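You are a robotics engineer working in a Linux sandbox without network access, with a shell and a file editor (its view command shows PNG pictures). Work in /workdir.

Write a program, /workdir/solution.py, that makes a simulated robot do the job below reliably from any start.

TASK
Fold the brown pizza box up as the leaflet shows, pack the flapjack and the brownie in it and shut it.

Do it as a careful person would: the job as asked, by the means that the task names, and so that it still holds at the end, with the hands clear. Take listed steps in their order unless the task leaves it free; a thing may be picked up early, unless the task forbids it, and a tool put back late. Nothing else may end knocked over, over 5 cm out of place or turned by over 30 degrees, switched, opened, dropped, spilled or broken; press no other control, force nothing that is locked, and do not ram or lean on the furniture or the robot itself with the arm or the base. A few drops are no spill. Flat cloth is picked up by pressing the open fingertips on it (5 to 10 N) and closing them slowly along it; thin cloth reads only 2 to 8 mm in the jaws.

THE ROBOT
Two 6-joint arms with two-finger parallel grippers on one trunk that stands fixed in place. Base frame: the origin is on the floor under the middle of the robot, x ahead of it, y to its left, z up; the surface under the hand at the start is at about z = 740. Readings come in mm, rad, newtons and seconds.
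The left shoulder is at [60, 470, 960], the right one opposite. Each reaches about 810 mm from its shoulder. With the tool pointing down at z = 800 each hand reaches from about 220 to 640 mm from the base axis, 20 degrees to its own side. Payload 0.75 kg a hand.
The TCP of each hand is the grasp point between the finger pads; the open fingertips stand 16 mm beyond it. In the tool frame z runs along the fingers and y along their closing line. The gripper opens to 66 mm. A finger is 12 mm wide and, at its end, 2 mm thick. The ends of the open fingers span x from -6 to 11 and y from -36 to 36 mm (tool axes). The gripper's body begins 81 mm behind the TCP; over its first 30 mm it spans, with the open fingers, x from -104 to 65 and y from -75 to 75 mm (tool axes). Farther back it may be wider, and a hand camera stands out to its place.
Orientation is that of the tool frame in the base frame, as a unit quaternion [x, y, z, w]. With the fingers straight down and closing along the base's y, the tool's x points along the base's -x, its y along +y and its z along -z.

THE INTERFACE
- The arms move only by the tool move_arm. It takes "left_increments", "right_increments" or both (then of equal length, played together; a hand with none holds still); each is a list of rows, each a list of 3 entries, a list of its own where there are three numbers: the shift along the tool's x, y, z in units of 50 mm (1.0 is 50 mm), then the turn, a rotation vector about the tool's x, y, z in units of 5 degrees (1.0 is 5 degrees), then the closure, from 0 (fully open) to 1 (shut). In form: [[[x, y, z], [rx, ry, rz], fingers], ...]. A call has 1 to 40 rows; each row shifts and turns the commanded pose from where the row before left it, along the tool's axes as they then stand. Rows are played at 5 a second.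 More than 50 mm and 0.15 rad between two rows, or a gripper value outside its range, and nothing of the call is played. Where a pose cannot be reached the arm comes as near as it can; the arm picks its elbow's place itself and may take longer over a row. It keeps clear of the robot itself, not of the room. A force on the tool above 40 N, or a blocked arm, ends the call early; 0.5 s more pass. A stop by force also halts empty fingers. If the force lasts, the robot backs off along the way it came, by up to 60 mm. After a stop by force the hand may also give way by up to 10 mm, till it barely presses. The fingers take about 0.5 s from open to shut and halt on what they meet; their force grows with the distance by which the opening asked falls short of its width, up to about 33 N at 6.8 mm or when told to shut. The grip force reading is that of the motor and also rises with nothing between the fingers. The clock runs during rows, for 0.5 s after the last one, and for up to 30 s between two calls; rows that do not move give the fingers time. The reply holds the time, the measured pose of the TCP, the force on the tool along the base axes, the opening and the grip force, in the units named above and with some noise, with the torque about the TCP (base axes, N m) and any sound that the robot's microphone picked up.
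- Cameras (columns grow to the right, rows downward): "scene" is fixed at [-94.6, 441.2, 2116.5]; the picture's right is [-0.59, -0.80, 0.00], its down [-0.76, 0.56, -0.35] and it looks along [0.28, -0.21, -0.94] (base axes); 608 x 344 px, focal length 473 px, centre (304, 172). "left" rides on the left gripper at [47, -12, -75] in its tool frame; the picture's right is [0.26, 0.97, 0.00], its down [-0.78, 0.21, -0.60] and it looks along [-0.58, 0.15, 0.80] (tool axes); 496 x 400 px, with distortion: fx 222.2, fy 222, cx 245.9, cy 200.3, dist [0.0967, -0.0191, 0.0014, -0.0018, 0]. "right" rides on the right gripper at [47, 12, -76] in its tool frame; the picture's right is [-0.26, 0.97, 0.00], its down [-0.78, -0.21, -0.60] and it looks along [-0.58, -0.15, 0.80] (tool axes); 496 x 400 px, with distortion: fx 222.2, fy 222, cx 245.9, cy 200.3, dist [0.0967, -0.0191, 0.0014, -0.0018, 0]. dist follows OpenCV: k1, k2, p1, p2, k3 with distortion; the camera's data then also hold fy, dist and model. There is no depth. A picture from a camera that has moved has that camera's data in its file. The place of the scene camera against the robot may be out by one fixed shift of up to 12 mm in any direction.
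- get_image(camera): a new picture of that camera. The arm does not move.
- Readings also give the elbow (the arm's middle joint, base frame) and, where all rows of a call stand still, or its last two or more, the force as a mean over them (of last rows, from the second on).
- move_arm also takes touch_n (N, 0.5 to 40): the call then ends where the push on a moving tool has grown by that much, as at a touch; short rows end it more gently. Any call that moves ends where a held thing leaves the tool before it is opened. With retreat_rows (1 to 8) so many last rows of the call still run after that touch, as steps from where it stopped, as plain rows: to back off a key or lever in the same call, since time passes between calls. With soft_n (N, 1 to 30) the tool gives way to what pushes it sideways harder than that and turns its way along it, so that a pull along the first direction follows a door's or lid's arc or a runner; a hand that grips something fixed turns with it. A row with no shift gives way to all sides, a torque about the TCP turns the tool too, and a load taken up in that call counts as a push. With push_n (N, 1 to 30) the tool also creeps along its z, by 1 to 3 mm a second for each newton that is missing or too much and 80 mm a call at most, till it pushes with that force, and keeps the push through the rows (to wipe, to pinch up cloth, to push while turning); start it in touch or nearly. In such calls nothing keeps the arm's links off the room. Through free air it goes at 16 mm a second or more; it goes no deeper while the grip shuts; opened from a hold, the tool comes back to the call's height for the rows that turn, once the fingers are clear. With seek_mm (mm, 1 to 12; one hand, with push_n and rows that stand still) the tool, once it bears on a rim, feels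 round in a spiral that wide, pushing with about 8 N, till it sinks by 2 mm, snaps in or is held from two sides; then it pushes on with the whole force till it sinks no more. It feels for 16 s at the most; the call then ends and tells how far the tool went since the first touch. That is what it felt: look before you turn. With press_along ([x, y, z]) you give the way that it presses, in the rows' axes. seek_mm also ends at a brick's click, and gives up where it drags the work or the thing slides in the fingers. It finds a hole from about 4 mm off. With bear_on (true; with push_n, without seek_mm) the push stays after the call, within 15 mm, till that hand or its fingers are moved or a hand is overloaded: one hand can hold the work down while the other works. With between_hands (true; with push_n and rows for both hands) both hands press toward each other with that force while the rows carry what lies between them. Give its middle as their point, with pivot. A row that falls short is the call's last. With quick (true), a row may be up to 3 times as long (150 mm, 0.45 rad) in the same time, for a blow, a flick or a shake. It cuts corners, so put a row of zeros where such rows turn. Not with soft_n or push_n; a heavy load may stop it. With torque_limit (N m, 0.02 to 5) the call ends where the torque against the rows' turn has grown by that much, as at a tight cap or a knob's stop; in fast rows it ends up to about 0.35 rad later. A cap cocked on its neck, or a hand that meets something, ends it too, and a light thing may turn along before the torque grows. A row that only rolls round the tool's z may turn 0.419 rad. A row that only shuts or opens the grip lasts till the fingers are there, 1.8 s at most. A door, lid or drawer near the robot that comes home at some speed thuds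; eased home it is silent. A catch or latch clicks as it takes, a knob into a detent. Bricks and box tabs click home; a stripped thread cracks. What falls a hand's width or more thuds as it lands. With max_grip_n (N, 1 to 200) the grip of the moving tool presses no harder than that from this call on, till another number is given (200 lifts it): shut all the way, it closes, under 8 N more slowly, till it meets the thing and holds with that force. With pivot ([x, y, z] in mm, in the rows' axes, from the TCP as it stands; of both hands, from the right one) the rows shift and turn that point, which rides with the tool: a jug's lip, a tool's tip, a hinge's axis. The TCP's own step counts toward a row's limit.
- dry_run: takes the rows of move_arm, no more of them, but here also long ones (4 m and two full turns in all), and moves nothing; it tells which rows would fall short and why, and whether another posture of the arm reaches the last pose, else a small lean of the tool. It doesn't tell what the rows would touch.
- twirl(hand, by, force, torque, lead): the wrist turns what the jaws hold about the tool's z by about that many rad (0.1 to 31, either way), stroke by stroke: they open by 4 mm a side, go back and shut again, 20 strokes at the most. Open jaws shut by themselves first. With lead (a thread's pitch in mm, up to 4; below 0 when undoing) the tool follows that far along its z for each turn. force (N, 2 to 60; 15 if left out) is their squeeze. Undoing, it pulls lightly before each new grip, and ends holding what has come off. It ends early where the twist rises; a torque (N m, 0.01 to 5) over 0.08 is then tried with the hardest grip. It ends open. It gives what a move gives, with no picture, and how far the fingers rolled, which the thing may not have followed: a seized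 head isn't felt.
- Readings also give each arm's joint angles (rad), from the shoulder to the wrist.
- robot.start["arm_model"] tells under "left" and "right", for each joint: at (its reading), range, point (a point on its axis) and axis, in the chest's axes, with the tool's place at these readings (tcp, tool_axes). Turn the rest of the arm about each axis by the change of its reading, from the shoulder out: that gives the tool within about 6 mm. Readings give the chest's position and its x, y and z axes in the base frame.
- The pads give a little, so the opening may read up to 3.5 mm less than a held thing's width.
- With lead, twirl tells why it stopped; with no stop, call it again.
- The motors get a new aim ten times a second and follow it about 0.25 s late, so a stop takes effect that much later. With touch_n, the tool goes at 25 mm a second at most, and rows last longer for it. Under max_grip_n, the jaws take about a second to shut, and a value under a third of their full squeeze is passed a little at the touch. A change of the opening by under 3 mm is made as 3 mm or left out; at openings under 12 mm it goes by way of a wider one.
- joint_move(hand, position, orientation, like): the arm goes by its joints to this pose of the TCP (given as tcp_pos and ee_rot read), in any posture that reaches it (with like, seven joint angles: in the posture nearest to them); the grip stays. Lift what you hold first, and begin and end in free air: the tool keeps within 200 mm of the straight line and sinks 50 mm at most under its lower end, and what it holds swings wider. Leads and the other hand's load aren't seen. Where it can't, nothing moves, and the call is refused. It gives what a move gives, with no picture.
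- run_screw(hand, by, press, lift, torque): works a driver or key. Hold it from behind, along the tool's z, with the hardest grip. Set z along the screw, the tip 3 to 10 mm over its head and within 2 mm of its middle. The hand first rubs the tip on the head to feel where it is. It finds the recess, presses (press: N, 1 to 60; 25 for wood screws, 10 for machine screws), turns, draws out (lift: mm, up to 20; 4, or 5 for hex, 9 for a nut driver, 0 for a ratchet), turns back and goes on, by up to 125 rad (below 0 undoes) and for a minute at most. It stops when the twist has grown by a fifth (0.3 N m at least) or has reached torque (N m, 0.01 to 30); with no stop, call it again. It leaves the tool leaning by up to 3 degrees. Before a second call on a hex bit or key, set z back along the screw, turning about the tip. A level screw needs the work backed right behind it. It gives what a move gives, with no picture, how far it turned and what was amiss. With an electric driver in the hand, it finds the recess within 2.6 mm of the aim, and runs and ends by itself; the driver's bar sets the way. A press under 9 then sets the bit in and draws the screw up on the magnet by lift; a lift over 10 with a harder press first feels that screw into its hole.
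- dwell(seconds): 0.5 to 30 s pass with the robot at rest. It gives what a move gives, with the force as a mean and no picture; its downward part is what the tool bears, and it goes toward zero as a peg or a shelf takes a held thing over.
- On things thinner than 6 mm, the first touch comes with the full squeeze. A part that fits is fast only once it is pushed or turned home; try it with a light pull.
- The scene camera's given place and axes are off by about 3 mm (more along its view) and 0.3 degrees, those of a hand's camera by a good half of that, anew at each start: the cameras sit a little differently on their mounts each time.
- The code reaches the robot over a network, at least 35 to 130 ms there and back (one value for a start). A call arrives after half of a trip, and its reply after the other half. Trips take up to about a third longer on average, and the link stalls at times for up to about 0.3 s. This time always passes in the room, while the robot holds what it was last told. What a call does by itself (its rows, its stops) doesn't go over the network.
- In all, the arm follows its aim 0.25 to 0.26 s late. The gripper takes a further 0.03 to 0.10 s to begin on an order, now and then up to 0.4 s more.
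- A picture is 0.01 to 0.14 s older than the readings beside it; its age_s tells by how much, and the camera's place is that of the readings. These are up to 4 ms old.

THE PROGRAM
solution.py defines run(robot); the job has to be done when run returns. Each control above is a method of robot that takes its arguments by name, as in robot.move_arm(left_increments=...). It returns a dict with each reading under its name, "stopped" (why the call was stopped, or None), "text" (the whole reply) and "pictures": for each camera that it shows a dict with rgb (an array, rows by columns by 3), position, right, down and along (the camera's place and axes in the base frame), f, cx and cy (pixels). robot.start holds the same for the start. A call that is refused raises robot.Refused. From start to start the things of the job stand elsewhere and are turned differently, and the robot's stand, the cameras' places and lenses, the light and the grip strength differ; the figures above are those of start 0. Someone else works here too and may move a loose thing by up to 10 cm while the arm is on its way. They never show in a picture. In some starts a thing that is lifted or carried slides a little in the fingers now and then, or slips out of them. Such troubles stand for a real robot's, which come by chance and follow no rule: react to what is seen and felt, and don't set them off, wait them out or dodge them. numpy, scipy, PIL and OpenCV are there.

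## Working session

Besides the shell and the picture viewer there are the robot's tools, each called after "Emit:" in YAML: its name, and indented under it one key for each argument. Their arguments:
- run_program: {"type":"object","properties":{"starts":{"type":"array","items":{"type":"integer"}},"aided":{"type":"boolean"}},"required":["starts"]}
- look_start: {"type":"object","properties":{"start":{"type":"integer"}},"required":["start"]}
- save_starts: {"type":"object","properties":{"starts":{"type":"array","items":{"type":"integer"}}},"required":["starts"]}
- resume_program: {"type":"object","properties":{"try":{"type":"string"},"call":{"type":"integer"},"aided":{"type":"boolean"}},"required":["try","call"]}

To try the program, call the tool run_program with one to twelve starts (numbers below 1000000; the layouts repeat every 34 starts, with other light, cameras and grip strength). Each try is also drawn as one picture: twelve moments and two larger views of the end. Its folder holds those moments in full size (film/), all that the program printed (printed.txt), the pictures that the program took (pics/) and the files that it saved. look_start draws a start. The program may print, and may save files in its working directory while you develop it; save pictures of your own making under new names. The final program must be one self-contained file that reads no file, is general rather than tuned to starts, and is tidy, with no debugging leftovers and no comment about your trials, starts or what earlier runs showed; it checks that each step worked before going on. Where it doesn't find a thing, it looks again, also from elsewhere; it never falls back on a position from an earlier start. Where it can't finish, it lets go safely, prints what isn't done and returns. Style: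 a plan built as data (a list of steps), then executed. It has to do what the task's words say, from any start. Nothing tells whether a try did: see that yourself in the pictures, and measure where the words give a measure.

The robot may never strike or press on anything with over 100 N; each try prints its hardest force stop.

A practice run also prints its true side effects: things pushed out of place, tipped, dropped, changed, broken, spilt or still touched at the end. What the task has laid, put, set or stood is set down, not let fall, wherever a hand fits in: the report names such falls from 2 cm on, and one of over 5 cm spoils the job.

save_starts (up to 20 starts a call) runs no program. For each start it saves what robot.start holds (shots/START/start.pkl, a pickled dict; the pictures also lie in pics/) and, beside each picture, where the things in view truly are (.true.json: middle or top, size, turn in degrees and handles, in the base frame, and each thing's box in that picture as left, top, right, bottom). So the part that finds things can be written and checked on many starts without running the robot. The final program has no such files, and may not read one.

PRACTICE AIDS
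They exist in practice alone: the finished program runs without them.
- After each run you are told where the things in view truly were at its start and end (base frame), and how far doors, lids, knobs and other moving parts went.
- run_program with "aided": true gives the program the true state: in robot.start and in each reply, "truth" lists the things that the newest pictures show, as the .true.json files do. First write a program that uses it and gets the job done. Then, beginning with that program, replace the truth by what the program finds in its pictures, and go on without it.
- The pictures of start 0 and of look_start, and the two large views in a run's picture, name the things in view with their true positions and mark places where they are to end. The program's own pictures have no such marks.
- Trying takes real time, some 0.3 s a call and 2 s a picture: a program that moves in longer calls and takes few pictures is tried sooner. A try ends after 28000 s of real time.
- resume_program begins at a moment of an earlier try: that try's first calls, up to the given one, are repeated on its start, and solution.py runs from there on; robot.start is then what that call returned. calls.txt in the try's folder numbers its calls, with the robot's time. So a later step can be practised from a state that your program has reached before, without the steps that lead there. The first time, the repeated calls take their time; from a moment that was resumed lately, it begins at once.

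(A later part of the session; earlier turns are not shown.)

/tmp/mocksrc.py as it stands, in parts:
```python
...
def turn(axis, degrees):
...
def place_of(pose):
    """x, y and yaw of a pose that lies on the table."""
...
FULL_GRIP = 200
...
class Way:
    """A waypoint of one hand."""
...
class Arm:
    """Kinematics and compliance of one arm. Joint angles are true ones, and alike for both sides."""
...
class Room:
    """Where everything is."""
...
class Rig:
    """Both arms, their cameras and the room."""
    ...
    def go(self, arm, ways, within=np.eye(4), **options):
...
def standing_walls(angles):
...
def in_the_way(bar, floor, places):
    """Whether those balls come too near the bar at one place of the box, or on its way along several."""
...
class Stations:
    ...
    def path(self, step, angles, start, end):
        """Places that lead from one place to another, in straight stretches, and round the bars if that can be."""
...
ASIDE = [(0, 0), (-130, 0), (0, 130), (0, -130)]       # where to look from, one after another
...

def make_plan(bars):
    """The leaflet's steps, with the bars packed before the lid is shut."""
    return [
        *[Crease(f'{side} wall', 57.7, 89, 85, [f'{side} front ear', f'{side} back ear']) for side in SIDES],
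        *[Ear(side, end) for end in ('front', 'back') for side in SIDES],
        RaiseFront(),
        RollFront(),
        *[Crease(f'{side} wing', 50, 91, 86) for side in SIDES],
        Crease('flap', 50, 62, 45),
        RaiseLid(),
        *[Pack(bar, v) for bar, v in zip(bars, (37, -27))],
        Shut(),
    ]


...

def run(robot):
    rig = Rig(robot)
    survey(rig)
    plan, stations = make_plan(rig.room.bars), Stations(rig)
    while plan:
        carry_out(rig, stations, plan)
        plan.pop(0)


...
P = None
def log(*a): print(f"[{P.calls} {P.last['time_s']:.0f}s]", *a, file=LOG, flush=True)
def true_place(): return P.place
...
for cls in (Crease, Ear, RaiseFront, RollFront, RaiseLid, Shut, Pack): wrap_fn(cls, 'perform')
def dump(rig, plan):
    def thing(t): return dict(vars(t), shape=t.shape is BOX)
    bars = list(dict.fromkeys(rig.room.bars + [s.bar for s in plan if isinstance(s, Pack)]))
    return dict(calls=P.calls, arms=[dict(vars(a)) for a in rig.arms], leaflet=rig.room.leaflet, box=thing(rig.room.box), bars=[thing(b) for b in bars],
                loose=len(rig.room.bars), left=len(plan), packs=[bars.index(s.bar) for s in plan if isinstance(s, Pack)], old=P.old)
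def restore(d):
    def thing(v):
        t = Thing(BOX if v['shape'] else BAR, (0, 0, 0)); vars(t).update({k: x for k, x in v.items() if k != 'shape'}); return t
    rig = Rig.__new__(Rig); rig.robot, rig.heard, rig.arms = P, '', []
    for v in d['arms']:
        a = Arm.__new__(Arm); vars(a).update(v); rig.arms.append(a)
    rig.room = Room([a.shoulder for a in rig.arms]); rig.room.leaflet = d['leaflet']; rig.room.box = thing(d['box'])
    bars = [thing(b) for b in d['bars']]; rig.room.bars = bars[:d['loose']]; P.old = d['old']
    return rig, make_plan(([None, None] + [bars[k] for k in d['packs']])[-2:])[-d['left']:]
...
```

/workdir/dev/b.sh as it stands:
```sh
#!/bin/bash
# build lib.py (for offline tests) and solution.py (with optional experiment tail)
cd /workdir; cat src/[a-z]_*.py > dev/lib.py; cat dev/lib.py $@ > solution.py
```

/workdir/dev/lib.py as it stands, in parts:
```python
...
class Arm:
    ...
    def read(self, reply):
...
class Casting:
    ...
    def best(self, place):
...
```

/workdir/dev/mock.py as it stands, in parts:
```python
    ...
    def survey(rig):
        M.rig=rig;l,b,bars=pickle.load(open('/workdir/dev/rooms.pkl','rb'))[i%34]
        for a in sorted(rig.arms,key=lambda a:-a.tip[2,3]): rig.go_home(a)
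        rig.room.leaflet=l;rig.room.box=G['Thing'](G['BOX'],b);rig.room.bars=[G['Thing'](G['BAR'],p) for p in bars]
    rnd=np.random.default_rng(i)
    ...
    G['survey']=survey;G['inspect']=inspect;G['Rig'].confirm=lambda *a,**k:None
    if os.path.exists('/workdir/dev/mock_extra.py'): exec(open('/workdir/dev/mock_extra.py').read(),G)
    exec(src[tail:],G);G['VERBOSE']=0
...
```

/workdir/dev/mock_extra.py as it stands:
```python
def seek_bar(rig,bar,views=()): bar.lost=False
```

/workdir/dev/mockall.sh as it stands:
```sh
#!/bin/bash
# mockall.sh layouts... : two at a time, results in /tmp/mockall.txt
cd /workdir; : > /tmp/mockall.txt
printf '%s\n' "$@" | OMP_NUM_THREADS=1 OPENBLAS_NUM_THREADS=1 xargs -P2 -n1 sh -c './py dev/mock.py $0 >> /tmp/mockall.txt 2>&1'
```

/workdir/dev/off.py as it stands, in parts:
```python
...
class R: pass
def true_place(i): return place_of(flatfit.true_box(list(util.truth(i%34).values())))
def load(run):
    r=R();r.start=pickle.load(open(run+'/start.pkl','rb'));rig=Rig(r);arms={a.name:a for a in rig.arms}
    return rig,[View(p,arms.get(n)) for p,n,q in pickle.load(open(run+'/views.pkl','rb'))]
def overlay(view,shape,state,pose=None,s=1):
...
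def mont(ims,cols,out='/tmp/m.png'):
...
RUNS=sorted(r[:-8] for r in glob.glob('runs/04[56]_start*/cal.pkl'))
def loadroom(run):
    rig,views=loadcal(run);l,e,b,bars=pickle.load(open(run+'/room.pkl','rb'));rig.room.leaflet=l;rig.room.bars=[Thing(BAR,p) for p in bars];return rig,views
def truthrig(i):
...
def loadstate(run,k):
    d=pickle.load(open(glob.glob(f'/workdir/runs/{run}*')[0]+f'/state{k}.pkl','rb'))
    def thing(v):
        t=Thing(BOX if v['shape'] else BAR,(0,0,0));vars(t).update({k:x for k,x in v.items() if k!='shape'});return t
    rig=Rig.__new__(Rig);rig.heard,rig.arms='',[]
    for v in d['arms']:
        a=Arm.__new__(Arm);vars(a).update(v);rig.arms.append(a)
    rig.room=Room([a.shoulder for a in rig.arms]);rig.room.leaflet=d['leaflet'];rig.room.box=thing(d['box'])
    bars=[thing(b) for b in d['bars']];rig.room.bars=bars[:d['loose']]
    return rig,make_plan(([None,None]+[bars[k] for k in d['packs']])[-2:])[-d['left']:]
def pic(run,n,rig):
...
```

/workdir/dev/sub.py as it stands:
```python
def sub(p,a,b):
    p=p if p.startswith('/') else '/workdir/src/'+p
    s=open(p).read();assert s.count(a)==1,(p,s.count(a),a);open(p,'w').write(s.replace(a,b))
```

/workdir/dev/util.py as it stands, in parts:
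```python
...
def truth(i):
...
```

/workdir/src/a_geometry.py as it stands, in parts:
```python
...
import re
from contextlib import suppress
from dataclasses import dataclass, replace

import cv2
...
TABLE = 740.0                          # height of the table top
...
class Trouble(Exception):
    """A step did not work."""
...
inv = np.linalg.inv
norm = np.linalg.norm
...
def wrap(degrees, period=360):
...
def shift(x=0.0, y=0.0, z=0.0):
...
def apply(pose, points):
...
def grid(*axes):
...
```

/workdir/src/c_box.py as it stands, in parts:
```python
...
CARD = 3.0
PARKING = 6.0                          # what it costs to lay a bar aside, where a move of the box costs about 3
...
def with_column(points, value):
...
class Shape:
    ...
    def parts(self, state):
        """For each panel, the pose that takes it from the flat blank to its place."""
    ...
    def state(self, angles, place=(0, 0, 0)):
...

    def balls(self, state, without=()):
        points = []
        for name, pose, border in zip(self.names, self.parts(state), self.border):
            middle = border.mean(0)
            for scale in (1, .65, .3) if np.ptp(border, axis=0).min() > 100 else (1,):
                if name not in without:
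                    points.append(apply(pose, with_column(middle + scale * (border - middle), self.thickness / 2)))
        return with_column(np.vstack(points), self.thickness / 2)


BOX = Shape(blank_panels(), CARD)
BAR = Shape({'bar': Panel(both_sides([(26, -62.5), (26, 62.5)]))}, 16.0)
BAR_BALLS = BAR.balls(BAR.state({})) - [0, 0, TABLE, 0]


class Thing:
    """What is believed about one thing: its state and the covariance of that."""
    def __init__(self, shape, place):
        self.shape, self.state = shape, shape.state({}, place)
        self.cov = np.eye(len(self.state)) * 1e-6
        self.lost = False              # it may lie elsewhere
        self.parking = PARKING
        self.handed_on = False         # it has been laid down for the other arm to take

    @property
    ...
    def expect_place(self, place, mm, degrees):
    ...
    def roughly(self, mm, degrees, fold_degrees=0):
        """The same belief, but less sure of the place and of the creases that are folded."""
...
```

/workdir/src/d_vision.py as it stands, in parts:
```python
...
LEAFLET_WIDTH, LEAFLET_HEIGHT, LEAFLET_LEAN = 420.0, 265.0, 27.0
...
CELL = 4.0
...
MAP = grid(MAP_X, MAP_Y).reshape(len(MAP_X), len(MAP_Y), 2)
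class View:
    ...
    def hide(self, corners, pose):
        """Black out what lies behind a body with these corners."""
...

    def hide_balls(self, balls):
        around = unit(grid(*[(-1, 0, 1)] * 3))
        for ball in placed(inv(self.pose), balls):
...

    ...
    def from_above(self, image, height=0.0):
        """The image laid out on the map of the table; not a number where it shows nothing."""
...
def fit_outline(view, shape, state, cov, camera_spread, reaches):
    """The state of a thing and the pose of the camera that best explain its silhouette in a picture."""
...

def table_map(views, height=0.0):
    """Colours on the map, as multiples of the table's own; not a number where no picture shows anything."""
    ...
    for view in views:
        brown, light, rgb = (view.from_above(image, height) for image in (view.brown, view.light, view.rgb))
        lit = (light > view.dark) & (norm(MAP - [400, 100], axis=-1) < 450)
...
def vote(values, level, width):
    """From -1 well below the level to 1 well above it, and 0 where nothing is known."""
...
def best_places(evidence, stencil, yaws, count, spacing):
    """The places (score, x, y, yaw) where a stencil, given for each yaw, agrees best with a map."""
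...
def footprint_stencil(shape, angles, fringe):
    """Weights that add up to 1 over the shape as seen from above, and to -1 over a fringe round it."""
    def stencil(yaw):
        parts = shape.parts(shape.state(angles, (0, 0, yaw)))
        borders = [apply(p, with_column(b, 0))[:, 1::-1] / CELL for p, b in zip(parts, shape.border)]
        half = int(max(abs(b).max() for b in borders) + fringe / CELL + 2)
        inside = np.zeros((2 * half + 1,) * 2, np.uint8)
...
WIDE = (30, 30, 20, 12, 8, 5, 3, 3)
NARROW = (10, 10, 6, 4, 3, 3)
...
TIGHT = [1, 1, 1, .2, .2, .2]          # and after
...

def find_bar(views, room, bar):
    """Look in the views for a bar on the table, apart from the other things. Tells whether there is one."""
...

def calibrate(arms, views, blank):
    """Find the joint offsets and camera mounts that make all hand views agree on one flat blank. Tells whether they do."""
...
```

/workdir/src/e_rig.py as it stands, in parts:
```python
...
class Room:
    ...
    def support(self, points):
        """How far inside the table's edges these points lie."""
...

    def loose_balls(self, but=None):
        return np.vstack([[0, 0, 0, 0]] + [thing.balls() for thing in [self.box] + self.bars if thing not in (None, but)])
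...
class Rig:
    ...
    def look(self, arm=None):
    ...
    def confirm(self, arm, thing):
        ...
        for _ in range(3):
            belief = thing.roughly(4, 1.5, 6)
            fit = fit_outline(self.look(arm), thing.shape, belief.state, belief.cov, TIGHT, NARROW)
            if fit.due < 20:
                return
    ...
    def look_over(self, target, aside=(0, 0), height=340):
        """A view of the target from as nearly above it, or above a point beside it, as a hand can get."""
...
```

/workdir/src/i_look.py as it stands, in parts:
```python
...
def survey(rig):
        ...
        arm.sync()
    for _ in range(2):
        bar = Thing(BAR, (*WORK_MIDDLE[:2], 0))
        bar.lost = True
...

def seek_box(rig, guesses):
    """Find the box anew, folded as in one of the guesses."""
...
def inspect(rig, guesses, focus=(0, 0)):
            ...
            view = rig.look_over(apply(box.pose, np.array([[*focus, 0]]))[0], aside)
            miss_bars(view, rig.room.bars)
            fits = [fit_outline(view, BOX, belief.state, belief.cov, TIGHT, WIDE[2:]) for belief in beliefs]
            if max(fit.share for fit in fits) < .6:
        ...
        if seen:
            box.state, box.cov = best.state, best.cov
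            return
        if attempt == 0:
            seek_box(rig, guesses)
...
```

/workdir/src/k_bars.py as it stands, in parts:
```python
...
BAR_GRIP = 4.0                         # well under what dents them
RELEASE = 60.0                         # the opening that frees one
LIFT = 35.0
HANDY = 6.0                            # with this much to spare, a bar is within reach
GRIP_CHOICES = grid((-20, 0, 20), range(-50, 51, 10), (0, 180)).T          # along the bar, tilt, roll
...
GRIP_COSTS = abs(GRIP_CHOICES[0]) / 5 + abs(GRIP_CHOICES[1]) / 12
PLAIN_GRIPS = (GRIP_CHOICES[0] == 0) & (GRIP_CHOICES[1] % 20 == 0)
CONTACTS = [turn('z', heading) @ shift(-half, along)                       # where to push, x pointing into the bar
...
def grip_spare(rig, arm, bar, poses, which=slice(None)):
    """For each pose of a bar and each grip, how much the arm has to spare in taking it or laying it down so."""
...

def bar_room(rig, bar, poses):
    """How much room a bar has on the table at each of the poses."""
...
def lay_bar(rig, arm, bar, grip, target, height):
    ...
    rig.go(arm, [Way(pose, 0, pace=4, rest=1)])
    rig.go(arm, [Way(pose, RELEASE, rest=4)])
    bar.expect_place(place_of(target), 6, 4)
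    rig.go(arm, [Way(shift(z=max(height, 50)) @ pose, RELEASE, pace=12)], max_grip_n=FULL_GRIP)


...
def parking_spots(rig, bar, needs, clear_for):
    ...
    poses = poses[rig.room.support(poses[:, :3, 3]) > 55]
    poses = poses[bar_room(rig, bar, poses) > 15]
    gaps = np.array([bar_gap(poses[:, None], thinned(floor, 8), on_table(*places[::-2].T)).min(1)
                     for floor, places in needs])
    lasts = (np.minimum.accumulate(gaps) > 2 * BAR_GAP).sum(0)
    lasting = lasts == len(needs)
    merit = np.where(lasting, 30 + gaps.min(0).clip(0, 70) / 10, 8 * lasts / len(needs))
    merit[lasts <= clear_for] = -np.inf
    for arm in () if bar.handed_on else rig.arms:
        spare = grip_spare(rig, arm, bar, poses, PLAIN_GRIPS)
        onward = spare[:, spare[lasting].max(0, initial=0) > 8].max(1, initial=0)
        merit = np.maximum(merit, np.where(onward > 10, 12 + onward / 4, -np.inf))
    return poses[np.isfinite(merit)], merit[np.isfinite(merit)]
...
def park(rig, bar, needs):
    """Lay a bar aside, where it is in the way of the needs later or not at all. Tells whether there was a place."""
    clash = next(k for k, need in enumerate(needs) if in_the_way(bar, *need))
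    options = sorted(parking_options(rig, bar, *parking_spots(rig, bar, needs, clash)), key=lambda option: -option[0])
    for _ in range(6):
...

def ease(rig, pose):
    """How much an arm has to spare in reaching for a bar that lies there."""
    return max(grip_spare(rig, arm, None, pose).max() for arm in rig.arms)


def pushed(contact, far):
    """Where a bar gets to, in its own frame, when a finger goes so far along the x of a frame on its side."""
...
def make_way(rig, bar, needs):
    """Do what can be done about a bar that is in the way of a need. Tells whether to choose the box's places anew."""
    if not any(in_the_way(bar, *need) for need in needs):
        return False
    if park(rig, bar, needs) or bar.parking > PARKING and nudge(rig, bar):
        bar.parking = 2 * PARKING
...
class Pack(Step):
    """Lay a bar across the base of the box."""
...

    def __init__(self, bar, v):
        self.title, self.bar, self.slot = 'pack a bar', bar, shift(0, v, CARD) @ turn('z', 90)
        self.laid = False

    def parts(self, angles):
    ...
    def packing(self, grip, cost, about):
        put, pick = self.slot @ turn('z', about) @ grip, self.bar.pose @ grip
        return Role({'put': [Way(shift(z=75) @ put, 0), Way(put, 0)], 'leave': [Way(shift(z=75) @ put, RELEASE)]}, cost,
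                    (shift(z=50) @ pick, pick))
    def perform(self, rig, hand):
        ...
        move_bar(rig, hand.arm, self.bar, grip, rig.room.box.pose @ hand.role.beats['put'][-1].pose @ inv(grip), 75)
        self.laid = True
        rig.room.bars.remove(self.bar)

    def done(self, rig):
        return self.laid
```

View /tmp/m.png

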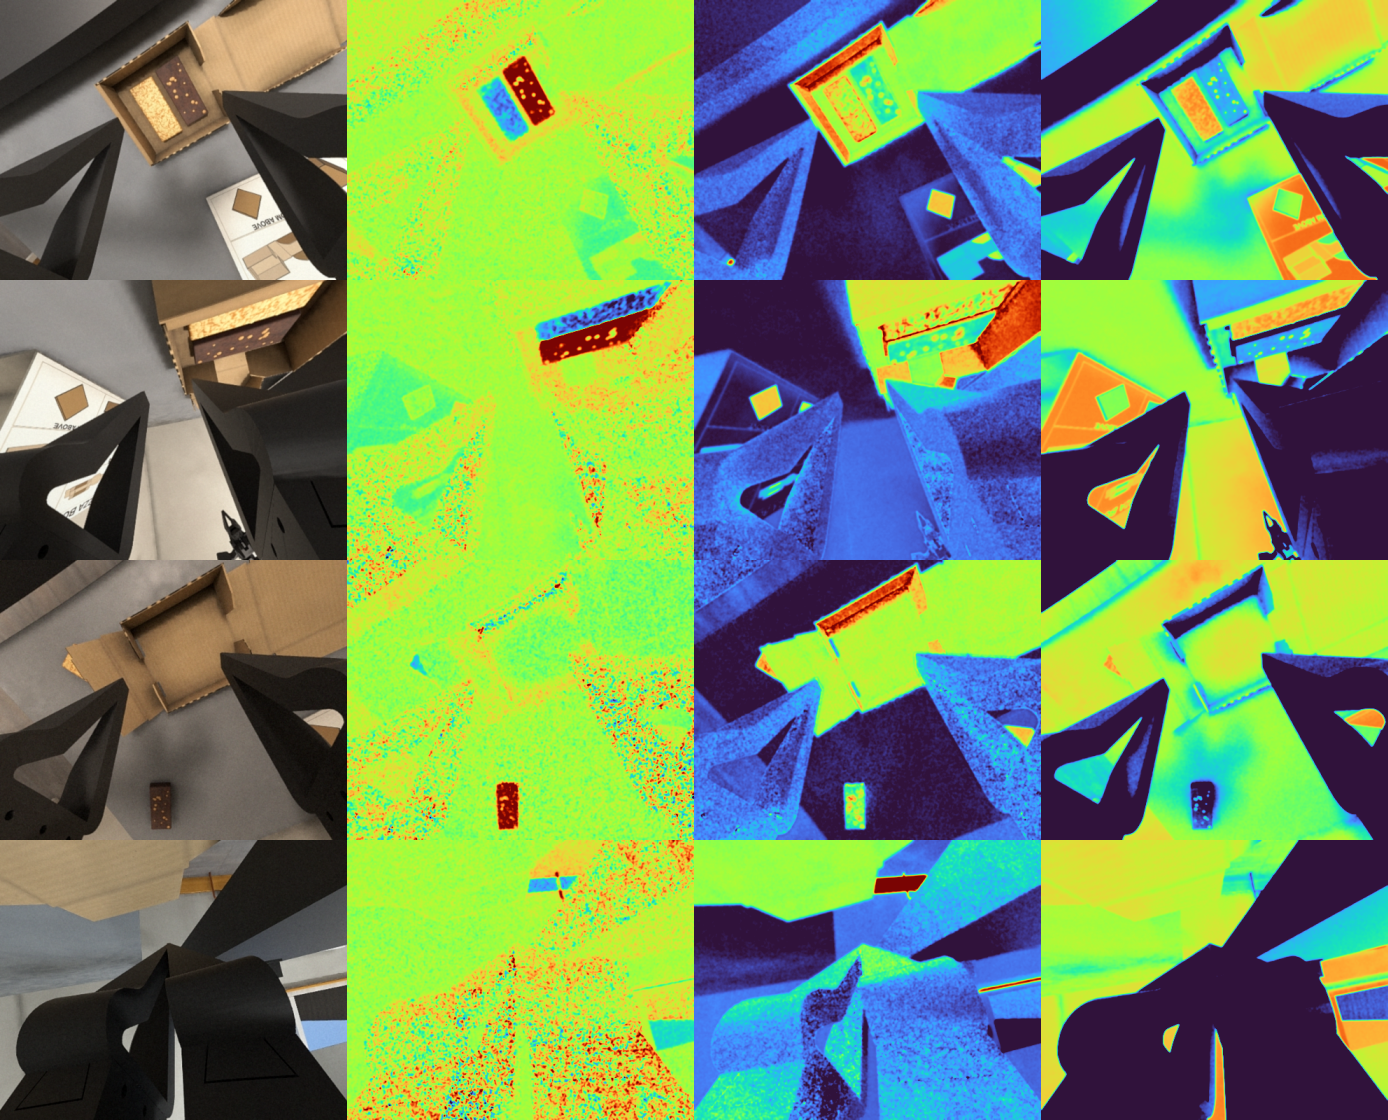

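```bash
cd /workdir; cat > /tmp/e.py <<'E'
from sub import sub
sub('a_geometry.py',"from contextlib import suppress\n","from contextlib import suppress\nfrom copy import copy\n")
sub('c_box.py','''        self.cov = np.eye(len(self.state)) * 1e-6
        self.lost = False              # it may lie elsewhere
        self.parking = PARKING
        self.handed_on = False         # it has been laid down for the other arm to take
''','''        self.cov = np.eye(len(self.state)) * 1e-6
''')
s=open('/workdir/src/c_box.py').read()
s+='''

class Bar(Thing):
    def __init__(self, name, hue):
        super().__init__(BAR, (400, 0, 0))
        self.name, self.hue = name, hue
        self.lost = True               # it may lie elsewhere
        self.height = 0.0              # of what it lies on
        self.parking = PARKING
        self.handed_on = False         # it has been laid down for the other arm to take

    @property
    def pose(self):
        return shift(z=self.height) @ super().pose
'''
open('/workdir/src/c_box.py','w').write(s)
sub('c_box.py',"BAR_BALLS = BAR.balls(BAR.state({})) - [0, 0, TABLE, 0]\n","BAR_BALLS = BAR.balls(BAR.state({})) - [0, 0, TABLE, 0]\nHUES = {'brownie': .15, 'flapjack': -.07}              # how much redder than the card they are\n")
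sub('c_box.py','''    def balls(self, state, without=()):''','''    def outlines(self, state):
        """For each panel, points round its underside where it is now."""
        return [apply(part, with_column(border, 0)) for part, border in zip(self.parts(state), self.border)]

    def balls(self, state, without=()):''')
sub('d_vision.py','''    def hide_balls(self, balls):''','''    def of_bar(self, bar, box):
        """A copy in which only this bar is brown, and the raised panels of the box are blacked out."""
        view, lit = copy(self), self.light > self.dark
        hue = np.log(cv2.GaussianBlur(self.rgb, (0, 0), 1) + 4) @ [.857, -1.371, .514]     # alike for table and card
        tinted = vote(self.brown, np.percentile(self.brown[lit], 10) + .06, .03)
        alike = np.minimum(vote((hue - np.median(hue[lit])) / bar.hue, .5, .3), tinted)
        view.brown = cv2.GaussianBlur(ndimage.grey_closing(.08 * (1 + alike), 3), (0, 0), .6)
        view.light = np.where(lit | (tinted > .5), np.maximum(self.light, self.dark + 1), self.light)
        for outline in BOX.outlines(box.state):
            if outline[:, 2].max() > TABLE + 20:
                view.hide(outline, self.pose)
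        return view

    def hide_balls(self, balls):''')
s=open('/workdir/src/d_vision.py').read()
a=s.index('def find_bar');b=s.index('def calibrate')
s=s[:a]+'''def likeliest_place(views, room, bar):
    """Where on the table the views show most of a bar, and how well: 2 at best."""
    cells = with_column(MAP.reshape(-1, 2), TABLE)
    deep, along, _ = apply(inv(room.leaflet), cells).T
    beyond = (deep > -5) & (abs(along) < LEAFLET_WIDTH / 2 + deep / 3) | (room.support(cells) < -25)
    layers = []
    for view in views:
        view = view.of_bar(bar, room.box)
        layers.append(view.from_above(np.where(view.light > view.dark, view.brown / .08 - 1, np.nan), BAR.thickness - 2))
    evidence = np.nansum(layers, 0) / np.isfinite(layers).sum(0).clip(1)
    evidence[beyond.reshape(evidence.shape)] = -1
    stencil = footprint_stencil(BAR, {}, 16)
    score, *place = best_places(evidence.astype(np.float32), stencil, np.arange(-90, 90, 6.), 1, (0, 0))[0]
    return place, score


def find_bar(views, room, bar):
    """Look for a bar in the views. Tells whether a hand's camera shows it."""
    place, score = likeliest_place(views, room, bar)
    found = Thing(BAR, place).roughly(8, 6)
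    for view in views if score > .9 else ():
        fit = fit_outline(view.of_bar(bar, room.box), BAR, found.state, found.cov, TIGHT, NARROW)
        if view.arm and fit.hits >= 20 and fit.share > .55:
            found.state, found.cov, bar.lost = fit.state, fit.cov, False
            room.put(bar, fit.state[:3])
    return not bar.lost


'''+s[b:]
open('/workdir/src/d_vision.py','w').write(s)
sub('d_vision.py','''def table_map(views, height=0.0):''','''def table_map(views):''')
sub('d_vision.py','''(view.from_above(image, height) for image in (view.brown, view.light, view.rgb))''','''map(view.from_above, (view.brown, view.light, view.rgb))''')
sub('d_vision.py','''        parts = shape.parts(shape.state(angles, (0, 0, yaw)))
        borders = [apply(p, with_column(b, 0))[:, 1::-1] / CELL for p, b in zip(parts, shape.border)]
''','''        borders = [outline[:, 1::-1] / CELL for outline in shape.outlines(shape.state(angles, (0, 0, yaw)))]
''')
sub('e_rig.py','''    def loose_balls(self, but=None):''','''    def put(self, bar, place):
        """Note where a bar lies, and whether that is on the card."""
        bar.expect_place(place, 4, 2)
        flat = [outline[:, :2].astype(np.float32) for outline in BOX.outlines(self.box.state)
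                if outline[:, 2].max() < TABLE + 12]
        points = apply(bar.pose, with_column(.8 * BAR.border[0], 0))[:, :2]
        bar.height = CARD * any(cv2.pointPolygonTest(outline, point, False) > 0 for outline in flat for point in points)

    def loose_balls(self, but=None):''')
sub('e_rig.py','''            belief = thing.roughly(4, 1.5, 6)
            fit = fit_outline(self.look(arm), thing.shape, belief.state, belief.cov, TIGHT, NARROW)
''','''            belief, view = thing.roughly(4, 1.5, 6), self.look(arm)
            view = view.of_bar(thing, self.room.box) if thing.shape is BAR else view
            fit = fit_outline(view, thing.shape, belief.state, belief.cov, TIGHT, NARROW)
''')
s=open('/workdir/src/i_look.py').read()
a=s.index("    for _ in range(2):\n        bar = Thing");b=s.index('def seek_box')
s=s[:a]+'''    room.bars = [Bar(*kind) for kind in HUES.items()]
    for bar in room.bars:
        if not find_bar([scene] + views, room, bar):
            seek_bar(rig, bar)


def seek_bar(rig, bar):
    """Look for a lost bar where the scene's camera suggests, where it last was, and then along the table."""
    views = [rig.look()]
    place, score = likeliest_place(views, rig.room, bar)
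    targets = [np.r_[place[:2], TABLE]] * int(score > .9) + [bar.pose[:3, 3]]
    for target in targets + list(apply(rig.room.leaflet, grid([-230], (-250, 0, -500, 250, 500), [0]))):
        with suppress(Trouble):
            views.append(rig.look_over(target, height=380))
            if find_bar(views[-1:], rig.room, bar):
                return
    raise Trouble(f'the {bar.name} was not found')


def miss_bars(view, room):
    """Note the bars that ought to show in a view and do not."""
    for bar in room.bars:
        belief = bar.roughly(4, 2)
        fit = fit_outline(view.of_bar(bar, room.box), BAR, belief.state, belief.cov, TIGHT, NARROW)
        bar.lost |= fit.due > 25 and (fit.share < .4 or norm(fit.state[:2] - bar.state[:2]) > 10)


'''+s[b:]
open('/workdir/src/i_look.py','w').write(s)
sub('i_look.py',"            miss_bars(view, rig.room.bars)\n","")
sub('i_look.py',"""            box.state, box.cov = best.state, best.cov
""","""            box.state, box.cov = best.state, best.cov
            miss_bars(view, rig.room)
""")
# dev tools
sub('/workdir/dev/off.py',"def load(run):","""def mkbars(places):
    bars=[Bar(*k) for k in HUES.items()]
    for b,p in zip(bars,places): b.state[:3]=p;b.lost=False
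    return bars
def oldbar(v,k):
    t=Bar(*list(HUES.items())[k]);vars(t).update({k:x for k,x in v.items() if k!='shape'});return t
def load(run):""")
s=open('/workdir/dev/off.py').read().replace("[Thing(BAR,p) for p in bars]","mkbars(bars)").replace("bars=[thing(b) for b in d['bars']]","bars=[oldbar(b,k) for k,b in enumerate(d['bars'])]");open('/workdir/dev/off.py','w').write(s)
E
./py /tmp/e.py; dev/b.sh; cat > /tmp/a.py <<'E'
from off import *
for run in RUNS:
    try: rig,views=loadroom(run)
    except Exception as e: continue
    i=int(run.split('start')[1]);T={x['name']:x for x in util.truth(i%34).values()};room=rig.room;old=[b.state[:3].copy() for b in room.bars]
    out=[]
    for bar in [Bar(*k) for k in HUES.items()]:
        t=time.time();ok=find_bar(views,room,bar);sc=likeliest_place(views,room,bar)[1];p,s1=likeliest_place(views[:1],room,bar)
        tr=T.get(bar.name);c=np.array(tr['centre'][:2]) if tr else np.full(2,np.nan)
        o=min(old,key=lambda o:norm(o[:2]-bar.state[:2]))
        sh=[fit_outline(v.of_bar(bar,room.box),BAR,bar.state,bar.roughly(4,2).cov,TIGHT,NARROW) for v in views if v.arm]
        out.append(f"{bar.name[0]} {ok} {sc:.2f} scene {s1:.2f} {norm(p[:2]-c):.0f} err {bar.state[:2]-c} old {bar.state[:2]-o[:2]} {wrap(bar.state[2]-o[2],180):.1f} h{bar.height} {[round(f.share,1) for f in sh if f.due>25]}")
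    print(i,*out,sep='\n  ')
E
./py /tmp/a.py 2>&1 | tr -s ' '
```

```text
24
 b True 1.45 scene 0.84 7 err [ 3.9 -3.8] old [ 0.9 -0.6] 0.1 h0.0 [0.9, 0.7, 0.7]
 f True 1.40 scene 1.12 5 err [-0.2 -4. ] old [-1.4 -4.9] -0.3 h0.0 [0.9, 0.4, 0.6, 0.4, 0.5, 0.5, 0.4, 0.4, 0.7, 0.4, 0.5, 0.7]
7
 b True 1.44 scene 1.43 5 err [-0.9 -5.8] old [-0.9 -0.9] -0.1 h0.0 [0.8, 0.8, 0.8, 0.9, 1.0]
 f True 1.39 scene 1.47 7 err [ 1.2 -7. ] old [ 2.5 -1.7] 0.2 h0.0 [0.7, 0.6, 0.9, 0.5, 0.4, 0.4]
0
 b True 1.44 scene 1.63 16 err [5. 5.6] old [0.2 0.2] 0.2 h0.0 [0.9, 1.0, 0.7, 1.0]
 f True 1.51 scene 1.38 16 err [0.7 5.3] old [-1. -4.9] 0.6 h0.0 [0.4, 0.5, 0.5, 0.6, 0.4, 0.4]
1
 b True 1.59 scene 1.58 5 err [5.4 1.2] old [ 0. -1.2] -0.1 h0.0 [0.7, 0.8, 0.7, 0.8, 0.5, 0.7, 0.8, 0.8, 1.0]
 f True 1.43 scene 1.39 10 err [ 7.5 -1.1] old [ 4.9 -2.8] -0.0 h0.0 [0.5, 0.4, 0.7, 0.4, 0.5, 0.5, 0.4]
12
 b True 1.53 scene 1.43 5 err [-5.6 1.4] old [-0.4 0.3] -0.0 h0.0 [0.8, 0.6, 0.9, 0.7, 0.7, 0.7, 0.8, 0.6, 0.7]
 f True 1.45 scene 1.15 25 err [-13.8 0.4] old [-7.3 1.3] -0.2 h0.0 [0.6, 0.8, 0.5, 0.8, 0.5, 0.5, 0.4]
15
 b True 1.56 scene 1.57 11 err [ 7.1 -5.8] old [-0.3 -0.2] -0.1 h0.0 [0.8, 1.0, 0.8, 0.8, 0.8, 0.9, 0.9]
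 f True 1.50 scene 1.64 11 err [ 8.6 -7.8] old [ 2.8 -1.8] 0.5 h0.0 [0.4, 0.6, 0.6, 0.7, 0.7, 0.8]
19
 b True 1.61 scene 1.39 13 err [ 0.6 -0.4] old [-0. 0.4] -0.2 h0.0 [0.9, 1.0, 1.0, 0.8, 0.9, 0.9, 1.0]
 f True 1.48 scene 0.61 471 err [-3.8 -2.3] old [-3.1 -1.4] 0.1 h0.0 [0.9, 0.8, 0.5, 0.4, 0.5, 0.7, 0.5]
21
 b True 1.33 scene 1.68 8 err [1.8 8. ] old [-3.1 0. ] -4.7 h0.0 [0.6, 0.8, 0.7, 0.9, 0.6, 0.7]
 f True 1.55 scene 1.49 6 err [4.4 5.5] old [1.2 2.6] -0.6 h0.0 [0.5, 0.9, 0.4, 0.6, 0.8]
30
 b True 1.46 scene 1.17 15 err [ 0.5 -0.2] old [-0.1 0. ] 0.1 h0.0 [0.9, 0.5, 0.9, 1.0, 0.8, 1.0]
 f True 1.21 scene 1.27 19 err [ 0.6 -5.6] old [ 2.2 -4.9] 0.3 h0.0 [0.4, 0.6]
32
 b True 1.53 scene 1.37 18 err [ 1.6 -1.2] old [-0.6 -0.6] 0.7 h0.0 [0.7, 0.8, 0.7, 1.0, 1.0, 0.9]
 f True 1.65 scene 1.39 20 err [ 1.9 -4.3] old [ 0.1 -1.6] -0.3 h0.0 [1.0, 0.8, 0.6, 0.4, 0.5, 0.5, 1.0, 0.7, 0.6]
4
 b True 1.54 scene 1.59 8 err [ 6. -1.3] old [-0.4 0.1] 0.5 h0.0 [0.8, 0.6, 0.7, 0.9]
 f True 1.33 scene 1.49 2 err [12.8 -6.2] old [ 6.1 -3.6] 0.2 h0.0 [0.8, 0.6, 0.4]
```

```bash
cd /workdir; cat > /tmp/e.py <<'E'
from sub import sub
sub('c_box.py',"HUES = {'brownie': .15, 'flapjack': -.07}              # how much redder than the card they are\n",
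"""# Weights for the logarithms of red, green and blue, over the table's, and a constant: 1 on that bar, 0 on card.
TINTS = {'brownie': (5.7, -9.1, 3.4, 0), 'flapjack': (-7.5, 14.4, -6.9, -.7)}
""")
sub('c_box.py',"""    def __init__(self, name, hue):
        super().__init__(BAR, (400, 0, 0))
        self.name, self.hue = name, hue
""","""    def __init__(self, name):
        super().__init__(BAR, (400, 0, 0))
        self.name = name
""")
s=open('/workdir/src/d_vision.py').read()
a=s.index('    def of_bar');b=s.index('    def hide_balls')
s=s[:a]+'''    def of_bar(self, bar, box):
        """A copy in which this bar is browner than card, and the raised panels of the box are blacked out."""
        view, lit = copy(self), self.light > self.dark
        grey = np.percentile(self.brown[lit], 15)
        logs = np.log(cv2.GaussianBlur(self.rgb, (0, 0), 1) + 4)
        *weights, constant = TINTS[bar.name]
        tint = (logs - np.median(logs[lit & (self.brown <= grey + .01)], 0)) @ weights + constant
        view.alike = ndimage.grey_closing(np.minimum(vote(tint, .5, .3), vote(self.brown, grey + .06, .03)), 3)
        view.brown = self.brown + .04 * cv2.GaussianBlur(view.alike, (0, 0), .6)
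        view.light = np.where(self.brown > grey + .08, np.maximum(self.light, self.dark + 1), self.light)
        for outline in BOX.outlines(box.state):
            if outline[:, 2].max() > TABLE + 20:
                view.hide(outline, self.pose)
        return view

'''+s[b:]
open('/workdir/src/d_vision.py','w').write(s)
sub('d_vision.py',"view.brown / .08 - 1","view.alike")
sub('i_look.py',"[Bar(*kind) for kind in HUES.items()]","[Bar(name) for name in TINTS]")
s=open('/workdir/dev/off.py').read().replace("[Bar(*k) for k in HUES.items()]","[Bar(k) for k in TINTS]").replace("Bar(*list(HUES.items())[k])","Bar(list(TINTS)[k])");open('/workdir/dev/off.py','w').write(s)
E
./py /tmp/e.py; dev/b.sh; sed -i 's/\[Bar(\*k) for k in HUES.items()\]/[Bar(k) for k in TINTS]/' /tmp/a.py; ./py /tmp/a.py 2>&1 | tr -s ' ' | grep "^ f\|False"
cat > /tmp/b.py <<'E'
from off import *
ims=[]
def show(v,room,name):
    bar=Bar(name);w=v.of_bar(bar,room.box);ok=find_bar([v],room,bar);sc=likeliest_place([v],room,bar)[1]
    print(name,ok,f'{sc:.2f}',bar.state[:3],bar.height)
    a=np.where(w.light>w.dark,(w.alike+1)*100+55,0).astype(np.uint8)
    return [cv2.resize(x,None,fx=.7,fy=.7,interpolation=cv2.INTER_AREA) for x in (overlay(w,BAR,bar.state),cv2.cvtColor(a,cv2.COLOR_GRAY2BGR))]
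rig,plan=loadstate('059_start12',13)
for n in (515,543,571):
    v=pic('059_start12',n,rig);inspectbox=fit_outline(v,BOX,rig.room.box.state,rig.room.box.roughly(10,3,3).cov,TIGHT,WIDE[2:]);rig.room.box.state=inspectbox.state
    ims+=show(v,rig.room,'brownie')+show(v,rig.room,'flapjack')
mont(ims,4)
E
./py /tmp/b.py; grep -E "fx=|bx=" runs/059_start12/log.txt | tail -8 | tr -s ' ' | cut -c1-150
```

```text
 f True 1.57 scene 1.44 6 err [1.7 1.6] old [0.5 0.7] 0.2 h0.0 [0.8, 1.0, 0.7, 0.6, 0.7, 0.7, 0.6, 0.7, 1.0, 0.9, 0.9, 1.0]
 f True 1.53 scene 1.68 4 err [-0.9 -5. ] old [0.4 0.3] -0.1 h0.0 [0.8, 0.6, 1.0, 1.0, 0.7, 0.7]
 f True 1.63 scene 1.53 16 err [2.8 9.7] old [ 1.1 -0.6] -0.1 h0.0 [0.7, 1.0, 0.6, 0.7, 0.6, 0.5]
 f True 1.58 scene 1.58 7 err [3.1 2. ] old [0.5 0.3] 0.2 h0.0 [1.0, 0.9, 1.0, 0.7, 0.6, 1.0, 1.0]
 f True 1.50 scene 1.22 25 err [-7.8 0.3] old [-1.3 1.2] 0.1 h0.0 [1.0, 0.9, 0.6, 0.9, 0.9, 0.7, 0.9]
 f True 1.63 scene 1.75 11 err [ 6.2 -5.9] old [0.4 0.1] -0.0 h0.0 [0.7, 1.0, 0.8, 1.0, 0.8, 0.8, 1.0]
 f True 1.64 scene 0.62 471 err [-1.2 -0.1] old [-0.4 0.8] 0.1 h0.0 [0.9, 1.0, 0.5, 1.0, 0.7, 0.7, 0.7]
 f True 1.62 scene 1.61 6 err [2.9 3. ] old [-0.3 0.2] -0.2 h0.0 [0.7, 0.9, 0.6, 0.6, 0.9]
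 f True 1.37 scene 1.46 16 err [-1.3 -1.9] old [ 0.3 -1.3] 0.1 h0.0 [1.0, 1.0]
 f True 1.67 scene 1.39 7 err [ 2. -2.1] old [0.3 0.6] -0.1 h0.0 [1.0, 0.8, 0.9, 0.5, 0.7, 1.0, 1.0, 1.0, 0.9]
 f True 1.63 scene 1.75 6 err [ 8.1 -4.7] old [ 1.4 -2.1] 0.2 h0.0 [1.0, 0.7, 0.7]
brownie True 1.66 [312.7 -44.5 -88.3] 3.0
flapjack True 1.51 [ 313.8 -107.5  -88.8] 3.0
brownie True 1.64 [316.2 -36.7 -87.6] 3.0
flapjack True 1.52 [319.  -98.2 -88.7] 3.0
brownie True 1.63 [320.6 -36.1 -86.5] 3.0
flapjack True 1.46 [327.  -98.4 -86.6] 3.0
[394 1116s] took w50.7 f2.7 fx=255 fz=786
[399 1126s] laid fx=312 fy=-116 fz=751 fyaw=-90 by=-53
[406 1143s] r take lag[2. 1. 4.] F[-4. -6. 10.] w2 LID=-0 x=312 y=-81 fx=314 fy=-110 bx=311 by=-47
[415 1176s] r free lag[-2. -1. -4.] F[ 1. 1. -2.] w26 fx=316
[433 1229s] r take lag[4. 2. 7.] F[-4. -5. 11.] w2 x=317 y=-74 fx=320 fy=-103 bx=315 by=-40
[461 1314s] r take lag[4. 1. 7.] F[-4. -5. 11.] w2 x=323 y=-72 fx=325 fy=-101 bx=320 by=-38
[488 1400s] r take lag[2. 1. 4.] F[-4. -5. 10.] w2 x=327 y=-67 yaw=2 fx=329 fy=-97 fyaw=-88 bx=323 by=-34
[502 1449s] r tuck lag[-1. -1. -1.] F[-1. -2. 0.] w66 x=328 y=-70 fx=331 fy=-99 bx=325 by=-36
```

View /tmp/m.png

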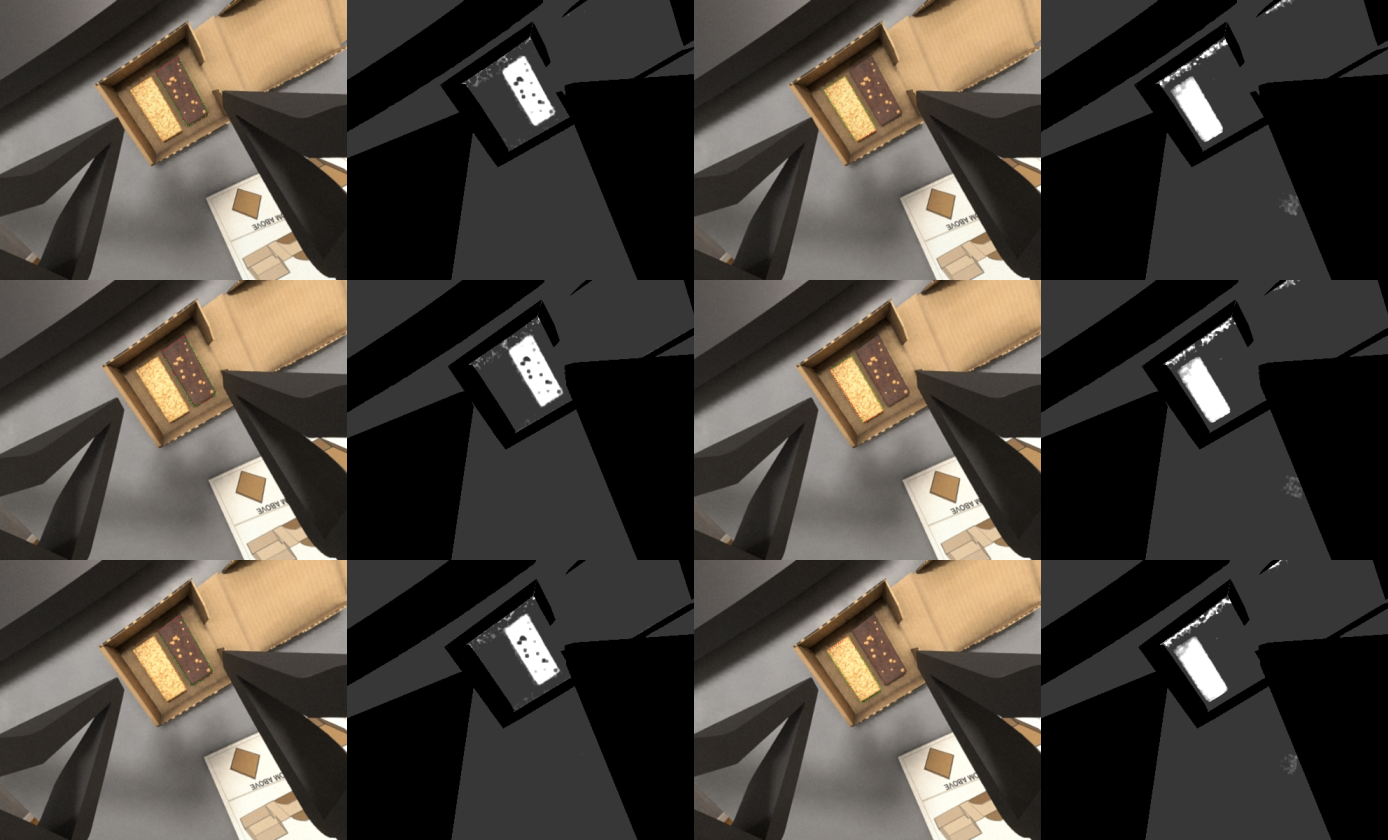

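```bash
cd /workdir; cat > /tmp/e.py <<'E'
from sub import sub
sub('c_box.py',"{'brownie': (5.7, -9.1, 3.4, 0), 'flapjack': (-7.5, 14.4, -6.9, -.7)}","{'flapjack': (-7.5, 14.4, -6.9, -.7), 'brownie': (5.7, -9.1, 3.4, 0)}")
sub('k_bars.py','''    poses = poses[bar_room(rig, bar, poses) > 15]
''','''    poses = poses[bar_room(rig, bar, poses) > 15]
    if not standing_walls(rig.room.box.angles):
        u, v, yaw = grid(range(-60, 61, 30), range(-120, 121, 30), range(0, 180, 30)).T
        poses = np.vstack([poses, rig.room.box.pose @ shift(u, v, CARD) @ turn('z', yaw)])
    poses = poses[ease(rig, poses) > 2 * HANDY]
''')
sub('k_bars.py','''    merit[lasts <= clear_for] = -np.inf
''','''    on_card = poses[:, 2, 3] > TABLE
    merit[(lasts <= clear_for) | on_card] = -np.inf
''')
sub('k_bars.py',"12 + onward / 4, -np.inf))","14 + onward / 4 - 3 * on_card, -np.inf))")
sub('k_bars.py',"    clash = next(k for k, need in enumerate(needs) if in_the_way(bar, *need))\n","    clash = 0 if bar.height else next(k for k, need in enumerate(needs) if in_the_way(bar, *need))\n")
sub('k_bars.py',"    if not any(in_the_way(bar, *need) for need in needs):\n        return False\n","    if not bar.height and not any(in_the_way(bar, *need) for need in needs):\n        return False\n")
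sub('k_bars.py','''def ease(rig, pose):
    """How much an arm has to spare in reaching for a bar that lies there."""
    return max(grip_spare(rig, arm, None, pose).max() for arm in rig.arms)


''','')
sub('k_bars.py','''def bar_room(rig, bar, poses):''','''def ease(rig, poses):
    """How much an arm has to spare in reaching for a bar at each of the poses, in a grip that fits into the box."""
    return np.max([grip_spare(rig, arm, None, poses, PACKING_GRIPS) for arm in rig.arms], (0, -1))


def bar_room(rig, bar, poses):''')
sub('k_bars.py',"PLAIN_GRIPS = ","PACKING_GRIPS = abs(GRIP_CHOICES[1]) <= 30\nPLAIN_GRIPS = ")
sub('k_bars.py',"""    rig.go(arm, [Way(pose, RELEASE, rest=4)])
    bar.expect_place(place_of(target), 6, 4)
    rig.go(arm, [Way(shift(z=max(height, 50)) @ pose, RELEASE, pace=12)], max_grip_n=FULL_GRIP)
""","""    free = arm.width + 9
    rig.go(arm, [Way(pose, free, rest=4)])
    rig.room.put(bar, place_of(target))
    rig.go(arm, [Way(shift(z=max(height, 50)) @ pose, free, pace=12)], max_grip_n=FULL_GRIP)
""")
sub('k_bars.py',"RELEASE = 60.0                         # the opening that frees one\n","")
sub('k_bars.py',"@ put, RELEASE)]}","@ put, 60)]}")
sub('k_bars.py',"""        self.title, self.bar, self.slot = 'pack a bar', bar, shift(0, v, CARD) @ turn('z', 90)
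        self.laid = False
""","""        self.title, self.bar, self.slot = f'pack the {bar.name}', bar, shift(0, v, CARD) @ turn('z', 90)
        self.front = front             # the bar has to lie behind this line
""")
sub('k_bars.py',"    def __init__(self, bar, v):","    def __init__(self, bar, v, front):")
sub('k_bars.py',"""        self.laid = True
        rig.room.bars.remove(self.bar)

    def done(self, rig):
        return self.laid
""","""
    def done(self, rig):
        room, bar = rig.room, self.bar
        for aside in ASIDE[:2]:
            if bar.lost:
                find_bar([rig.look_over(room.box.pose[:3, 3], aside)], room, bar)
        u, v, _ = apply(inv(room.box.pose) @ bar.pose, with_column(BAR.border[0], 0)).T
        if bar.lost or abs(u).max() > 90 or v.max() > 93 or v.min() < self.front:
            return False
        room.bars.remove(bar)
        return True
""")
sub('l_run.py',"""        *[Pack(bar, v) for bar, v in zip(bars, (37, -27))],
""","""        Pack(flapjack, 39, 4),
        Pack(brownie, -29, -88),
""")
sub('l_run.py',"def make_plan(bars):","def make_plan(flapjack, brownie):")
sub('l_run.py',"make_plan(rig.room.bars)","make_plan(*rig.room.bars)")
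# dev
s=open('/workdir/dev/tail.py').read()
a=s.index('def dump(');b=s.index('def run(robot)')
s=s[:a]+'''def dump(rig, plan):
    def thing(t): return dict(vars(t), shape=t.shape is BOX)
    return dict(calls=P.calls, arms=[dict(vars(a)) for a in rig.arms], leaflet=rig.room.leaflet, box=thing(rig.room.box), bars=[thing(b) for b in rig.room.bars], left=len(plan), old=P.old)
def restore(d):
    def thing(v, t): vars(t).update({k: x for k, x in v.items() if k != 'shape'}); return t
    rig = Rig.__new__(Rig); rig.robot, rig.heard, rig.arms = P, '', []
    for v in d['arms']:
        a = Arm.__new__(Arm); vars(a).update(v); rig.arms.append(a)
    rig.room = Room([a.shoulder for a in rig.arms]); rig.room.leaflet = d['leaflet']; rig.room.box = thing(d['box'], Thing(BOX, (0, 0, 0)))
    rig.room.bars = [thing(b, Bar(n)) for b, n in zip(d['bars'], TINTS)]; P.old = d['old']
    return rig, make_plan(*([Bar('flapjack'), Bar('brownie')] + rig.room.bars)[-2:])[-d['left']:]
'''+s[b:]
s=s.replace("make_plan(rig.room.bars)","make_plan(*rig.room.bars)")
open('/workdir/dev/tail.py','w').write(s)
sub('/workdir/dev/off.py',"    return rig,make_plan(([None,None]+[bars[k] for k in d['packs']])[-2:])[-d['left']:]","    return rig,make_plan(*([Bar('flapjack'),Bar('brownie')]+bars)[-2:])[-d['left']:]")
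sub('/workdir/dev/off.py',"bars[:d['loose']]","bars[:d.get('loose',2)]")
sub('/workdir/dev/mock.py',"rig.room.bars=[G['Thing'](G['BAR'],p) for p in bars]","rig.room.bars=[G['Bar'](n) for n in G['TINTS']];[rig.room.put(b,p) for b,p in zip(rig.room.bars,bars)]")
open('/workdir/dev/mock_extra.py','w').write("def seek_bar(rig,bar): bar.lost=False\ndef find_bar(views,room,bar): bar.lost=False\n")
E
./py /tmp/e.py; python3 dev/go.py 99 0; cp solution.py /tmp/mocksrc.py; ./py - <<'E'
import sys;sys.path.insert(0,'/workdir/dev')
from off import *
for i in (0,5,12,14): print([(x['name'],x['size']) for x in util.truth(i).values() if x['name'] in TINTS])
print(true_place(14),truthrig(14).room.box.state[:3])
E
SRC=/tmp/mocksrc.py dev/mockall.sh 1 4 21 7 9 10 15 23 25 27 31 14 16 17 18 19 20 22 24 26 28 29 30 33; grep -v "^[a-z]" /tmp/mockall.txt | cut -c1-200
```

```text
[('flapjack', [52.0, 125.0, 16.0]), ('brownie', [52.0, 125.0, 16.0])]
[('flapjack', [52.0, 125.0, 16.0]), ('brownie', [52.0, 125.0, 16.0])]
[('flapjack', [52.0, 125.0, 16.0]), ('brownie', [52.0, 125.0, 16.0])]
[('flapjack', [52.0, 125.0, 16.0]), ('brownie', [52.0, 125.0, 16.0])]
[433.1 253.3  27.1] [433.1 253.3  27.1]
Still running in the background as job /tmp/bash_jobs.1000/9bd493043c1f (pid 10502).
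```

```bash
cd /workdir; ls /tmp/bash_jobs.1000/9bd493043c1f; pgrep -fa mock.py; grep -v "^[a-z]" /tmp/mockall.txt | cut -c1-200
```

```text
pid
rc
stderr
stdout
waiter
4 done cpu 93 robot 1172s calls 411 slide 9 park 3 nudge 0 TROUBLE 0
1 FAIL cpu 103 robot 1107s calls 401 slide 8 park 2 nudge 0 TROUBLE 4
     [337 976s]   TROUBLE in lay_bar: no clear way for the left hand 
21 FAIL cpu 84 robot 979s calls 335 slide 6 park 1 nudge 1 TROUBLE 4
     [317 935s]   TROUBLE in prepare: no place on the table to pack the brownie 
7 done cpu 95 robot 1172s calls 403 slide 9 park 2 nudge 0 TROUBLE 0
9 done cpu 110 robot 1080s calls 399 slide 7 park 4 nudge 0 TROUBLE 0
10 FAIL cpu 102 robot 1236s calls 438 slide 8 park 3 nudge 0 TROUBLE 4
     [367 1058s]   TROUBLE in lay_bar: no clear way for the left hand 
15 done cpu 83 robot 1122s calls 391 slide 8 park 2 nudge 1 TROUBLE 0
23 done cpu 91 robot 1177s calls 399 slide 8 park 3 nudge 0 TROUBLE 0
25 done cpu 92 robot 1110s calls 376 slide 6 park 2 nudge 1 TROUBLE 0
27 done cpu 90 robot 1127s calls 382 slide 7 park 2 nudge 0 TROUBLE 0
31 done cpu 97 robot 1211s calls 420 slide 12 park 2 nudge 1 TROUBLE 1
     [74 199s]   TROUBLE in along: no hand can move the box 
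14 done cpu 106 robot 1094s calls 382 slide 6 park 3 nudge 0 TROUBLE 0
16 done cpu 149 robot 1100s calls 390 slide 7 park 3 nudge 0 TROUBLE 0
17 done cpu 158 robot 1223s calls 421 slide 11 park 2 nudge 1 TROUBLE 0
18 done cpu 122 robot 1115s calls 393 slide 6 park 4 nudge 0 TROUBLE 0
19 done cpu 122 robot 1068s calls 379 slide 7 park 2 nudge 0 TROUBLE 0
20 done cpu 152 robot 1056s calls 366 slide 6 park 1 nudge 1 TROUBLE 0
22 done cpu 120 robot 1032s calls 362 slide 6 park 1 nudge 1 TROUBLE 0
24 done cpu 165 robot 1042s calls 367 slide 7 park 1 nudge 0 TROUBLE 0
26 done cpu 185 robot 1057s calls 379 slide 7 park 2 nudge 0 TROUBLE 0
29 done cpu 119 robot 1000s calls 347 slide 5 park 1 nudge 0 TROUBLE 0
28 done cpu 173 robot 1086s calls 371 slide 6 park 2 nudge 0 TROUBLE 0
30 done cpu 134 robot 1119s calls 391 slide 7 park 3 nudge 0 TROUBLE 0
33 done cpu 182 robot 1018s calls 349 slide 6 park 0 nudge 0 TROUBLE 0
```

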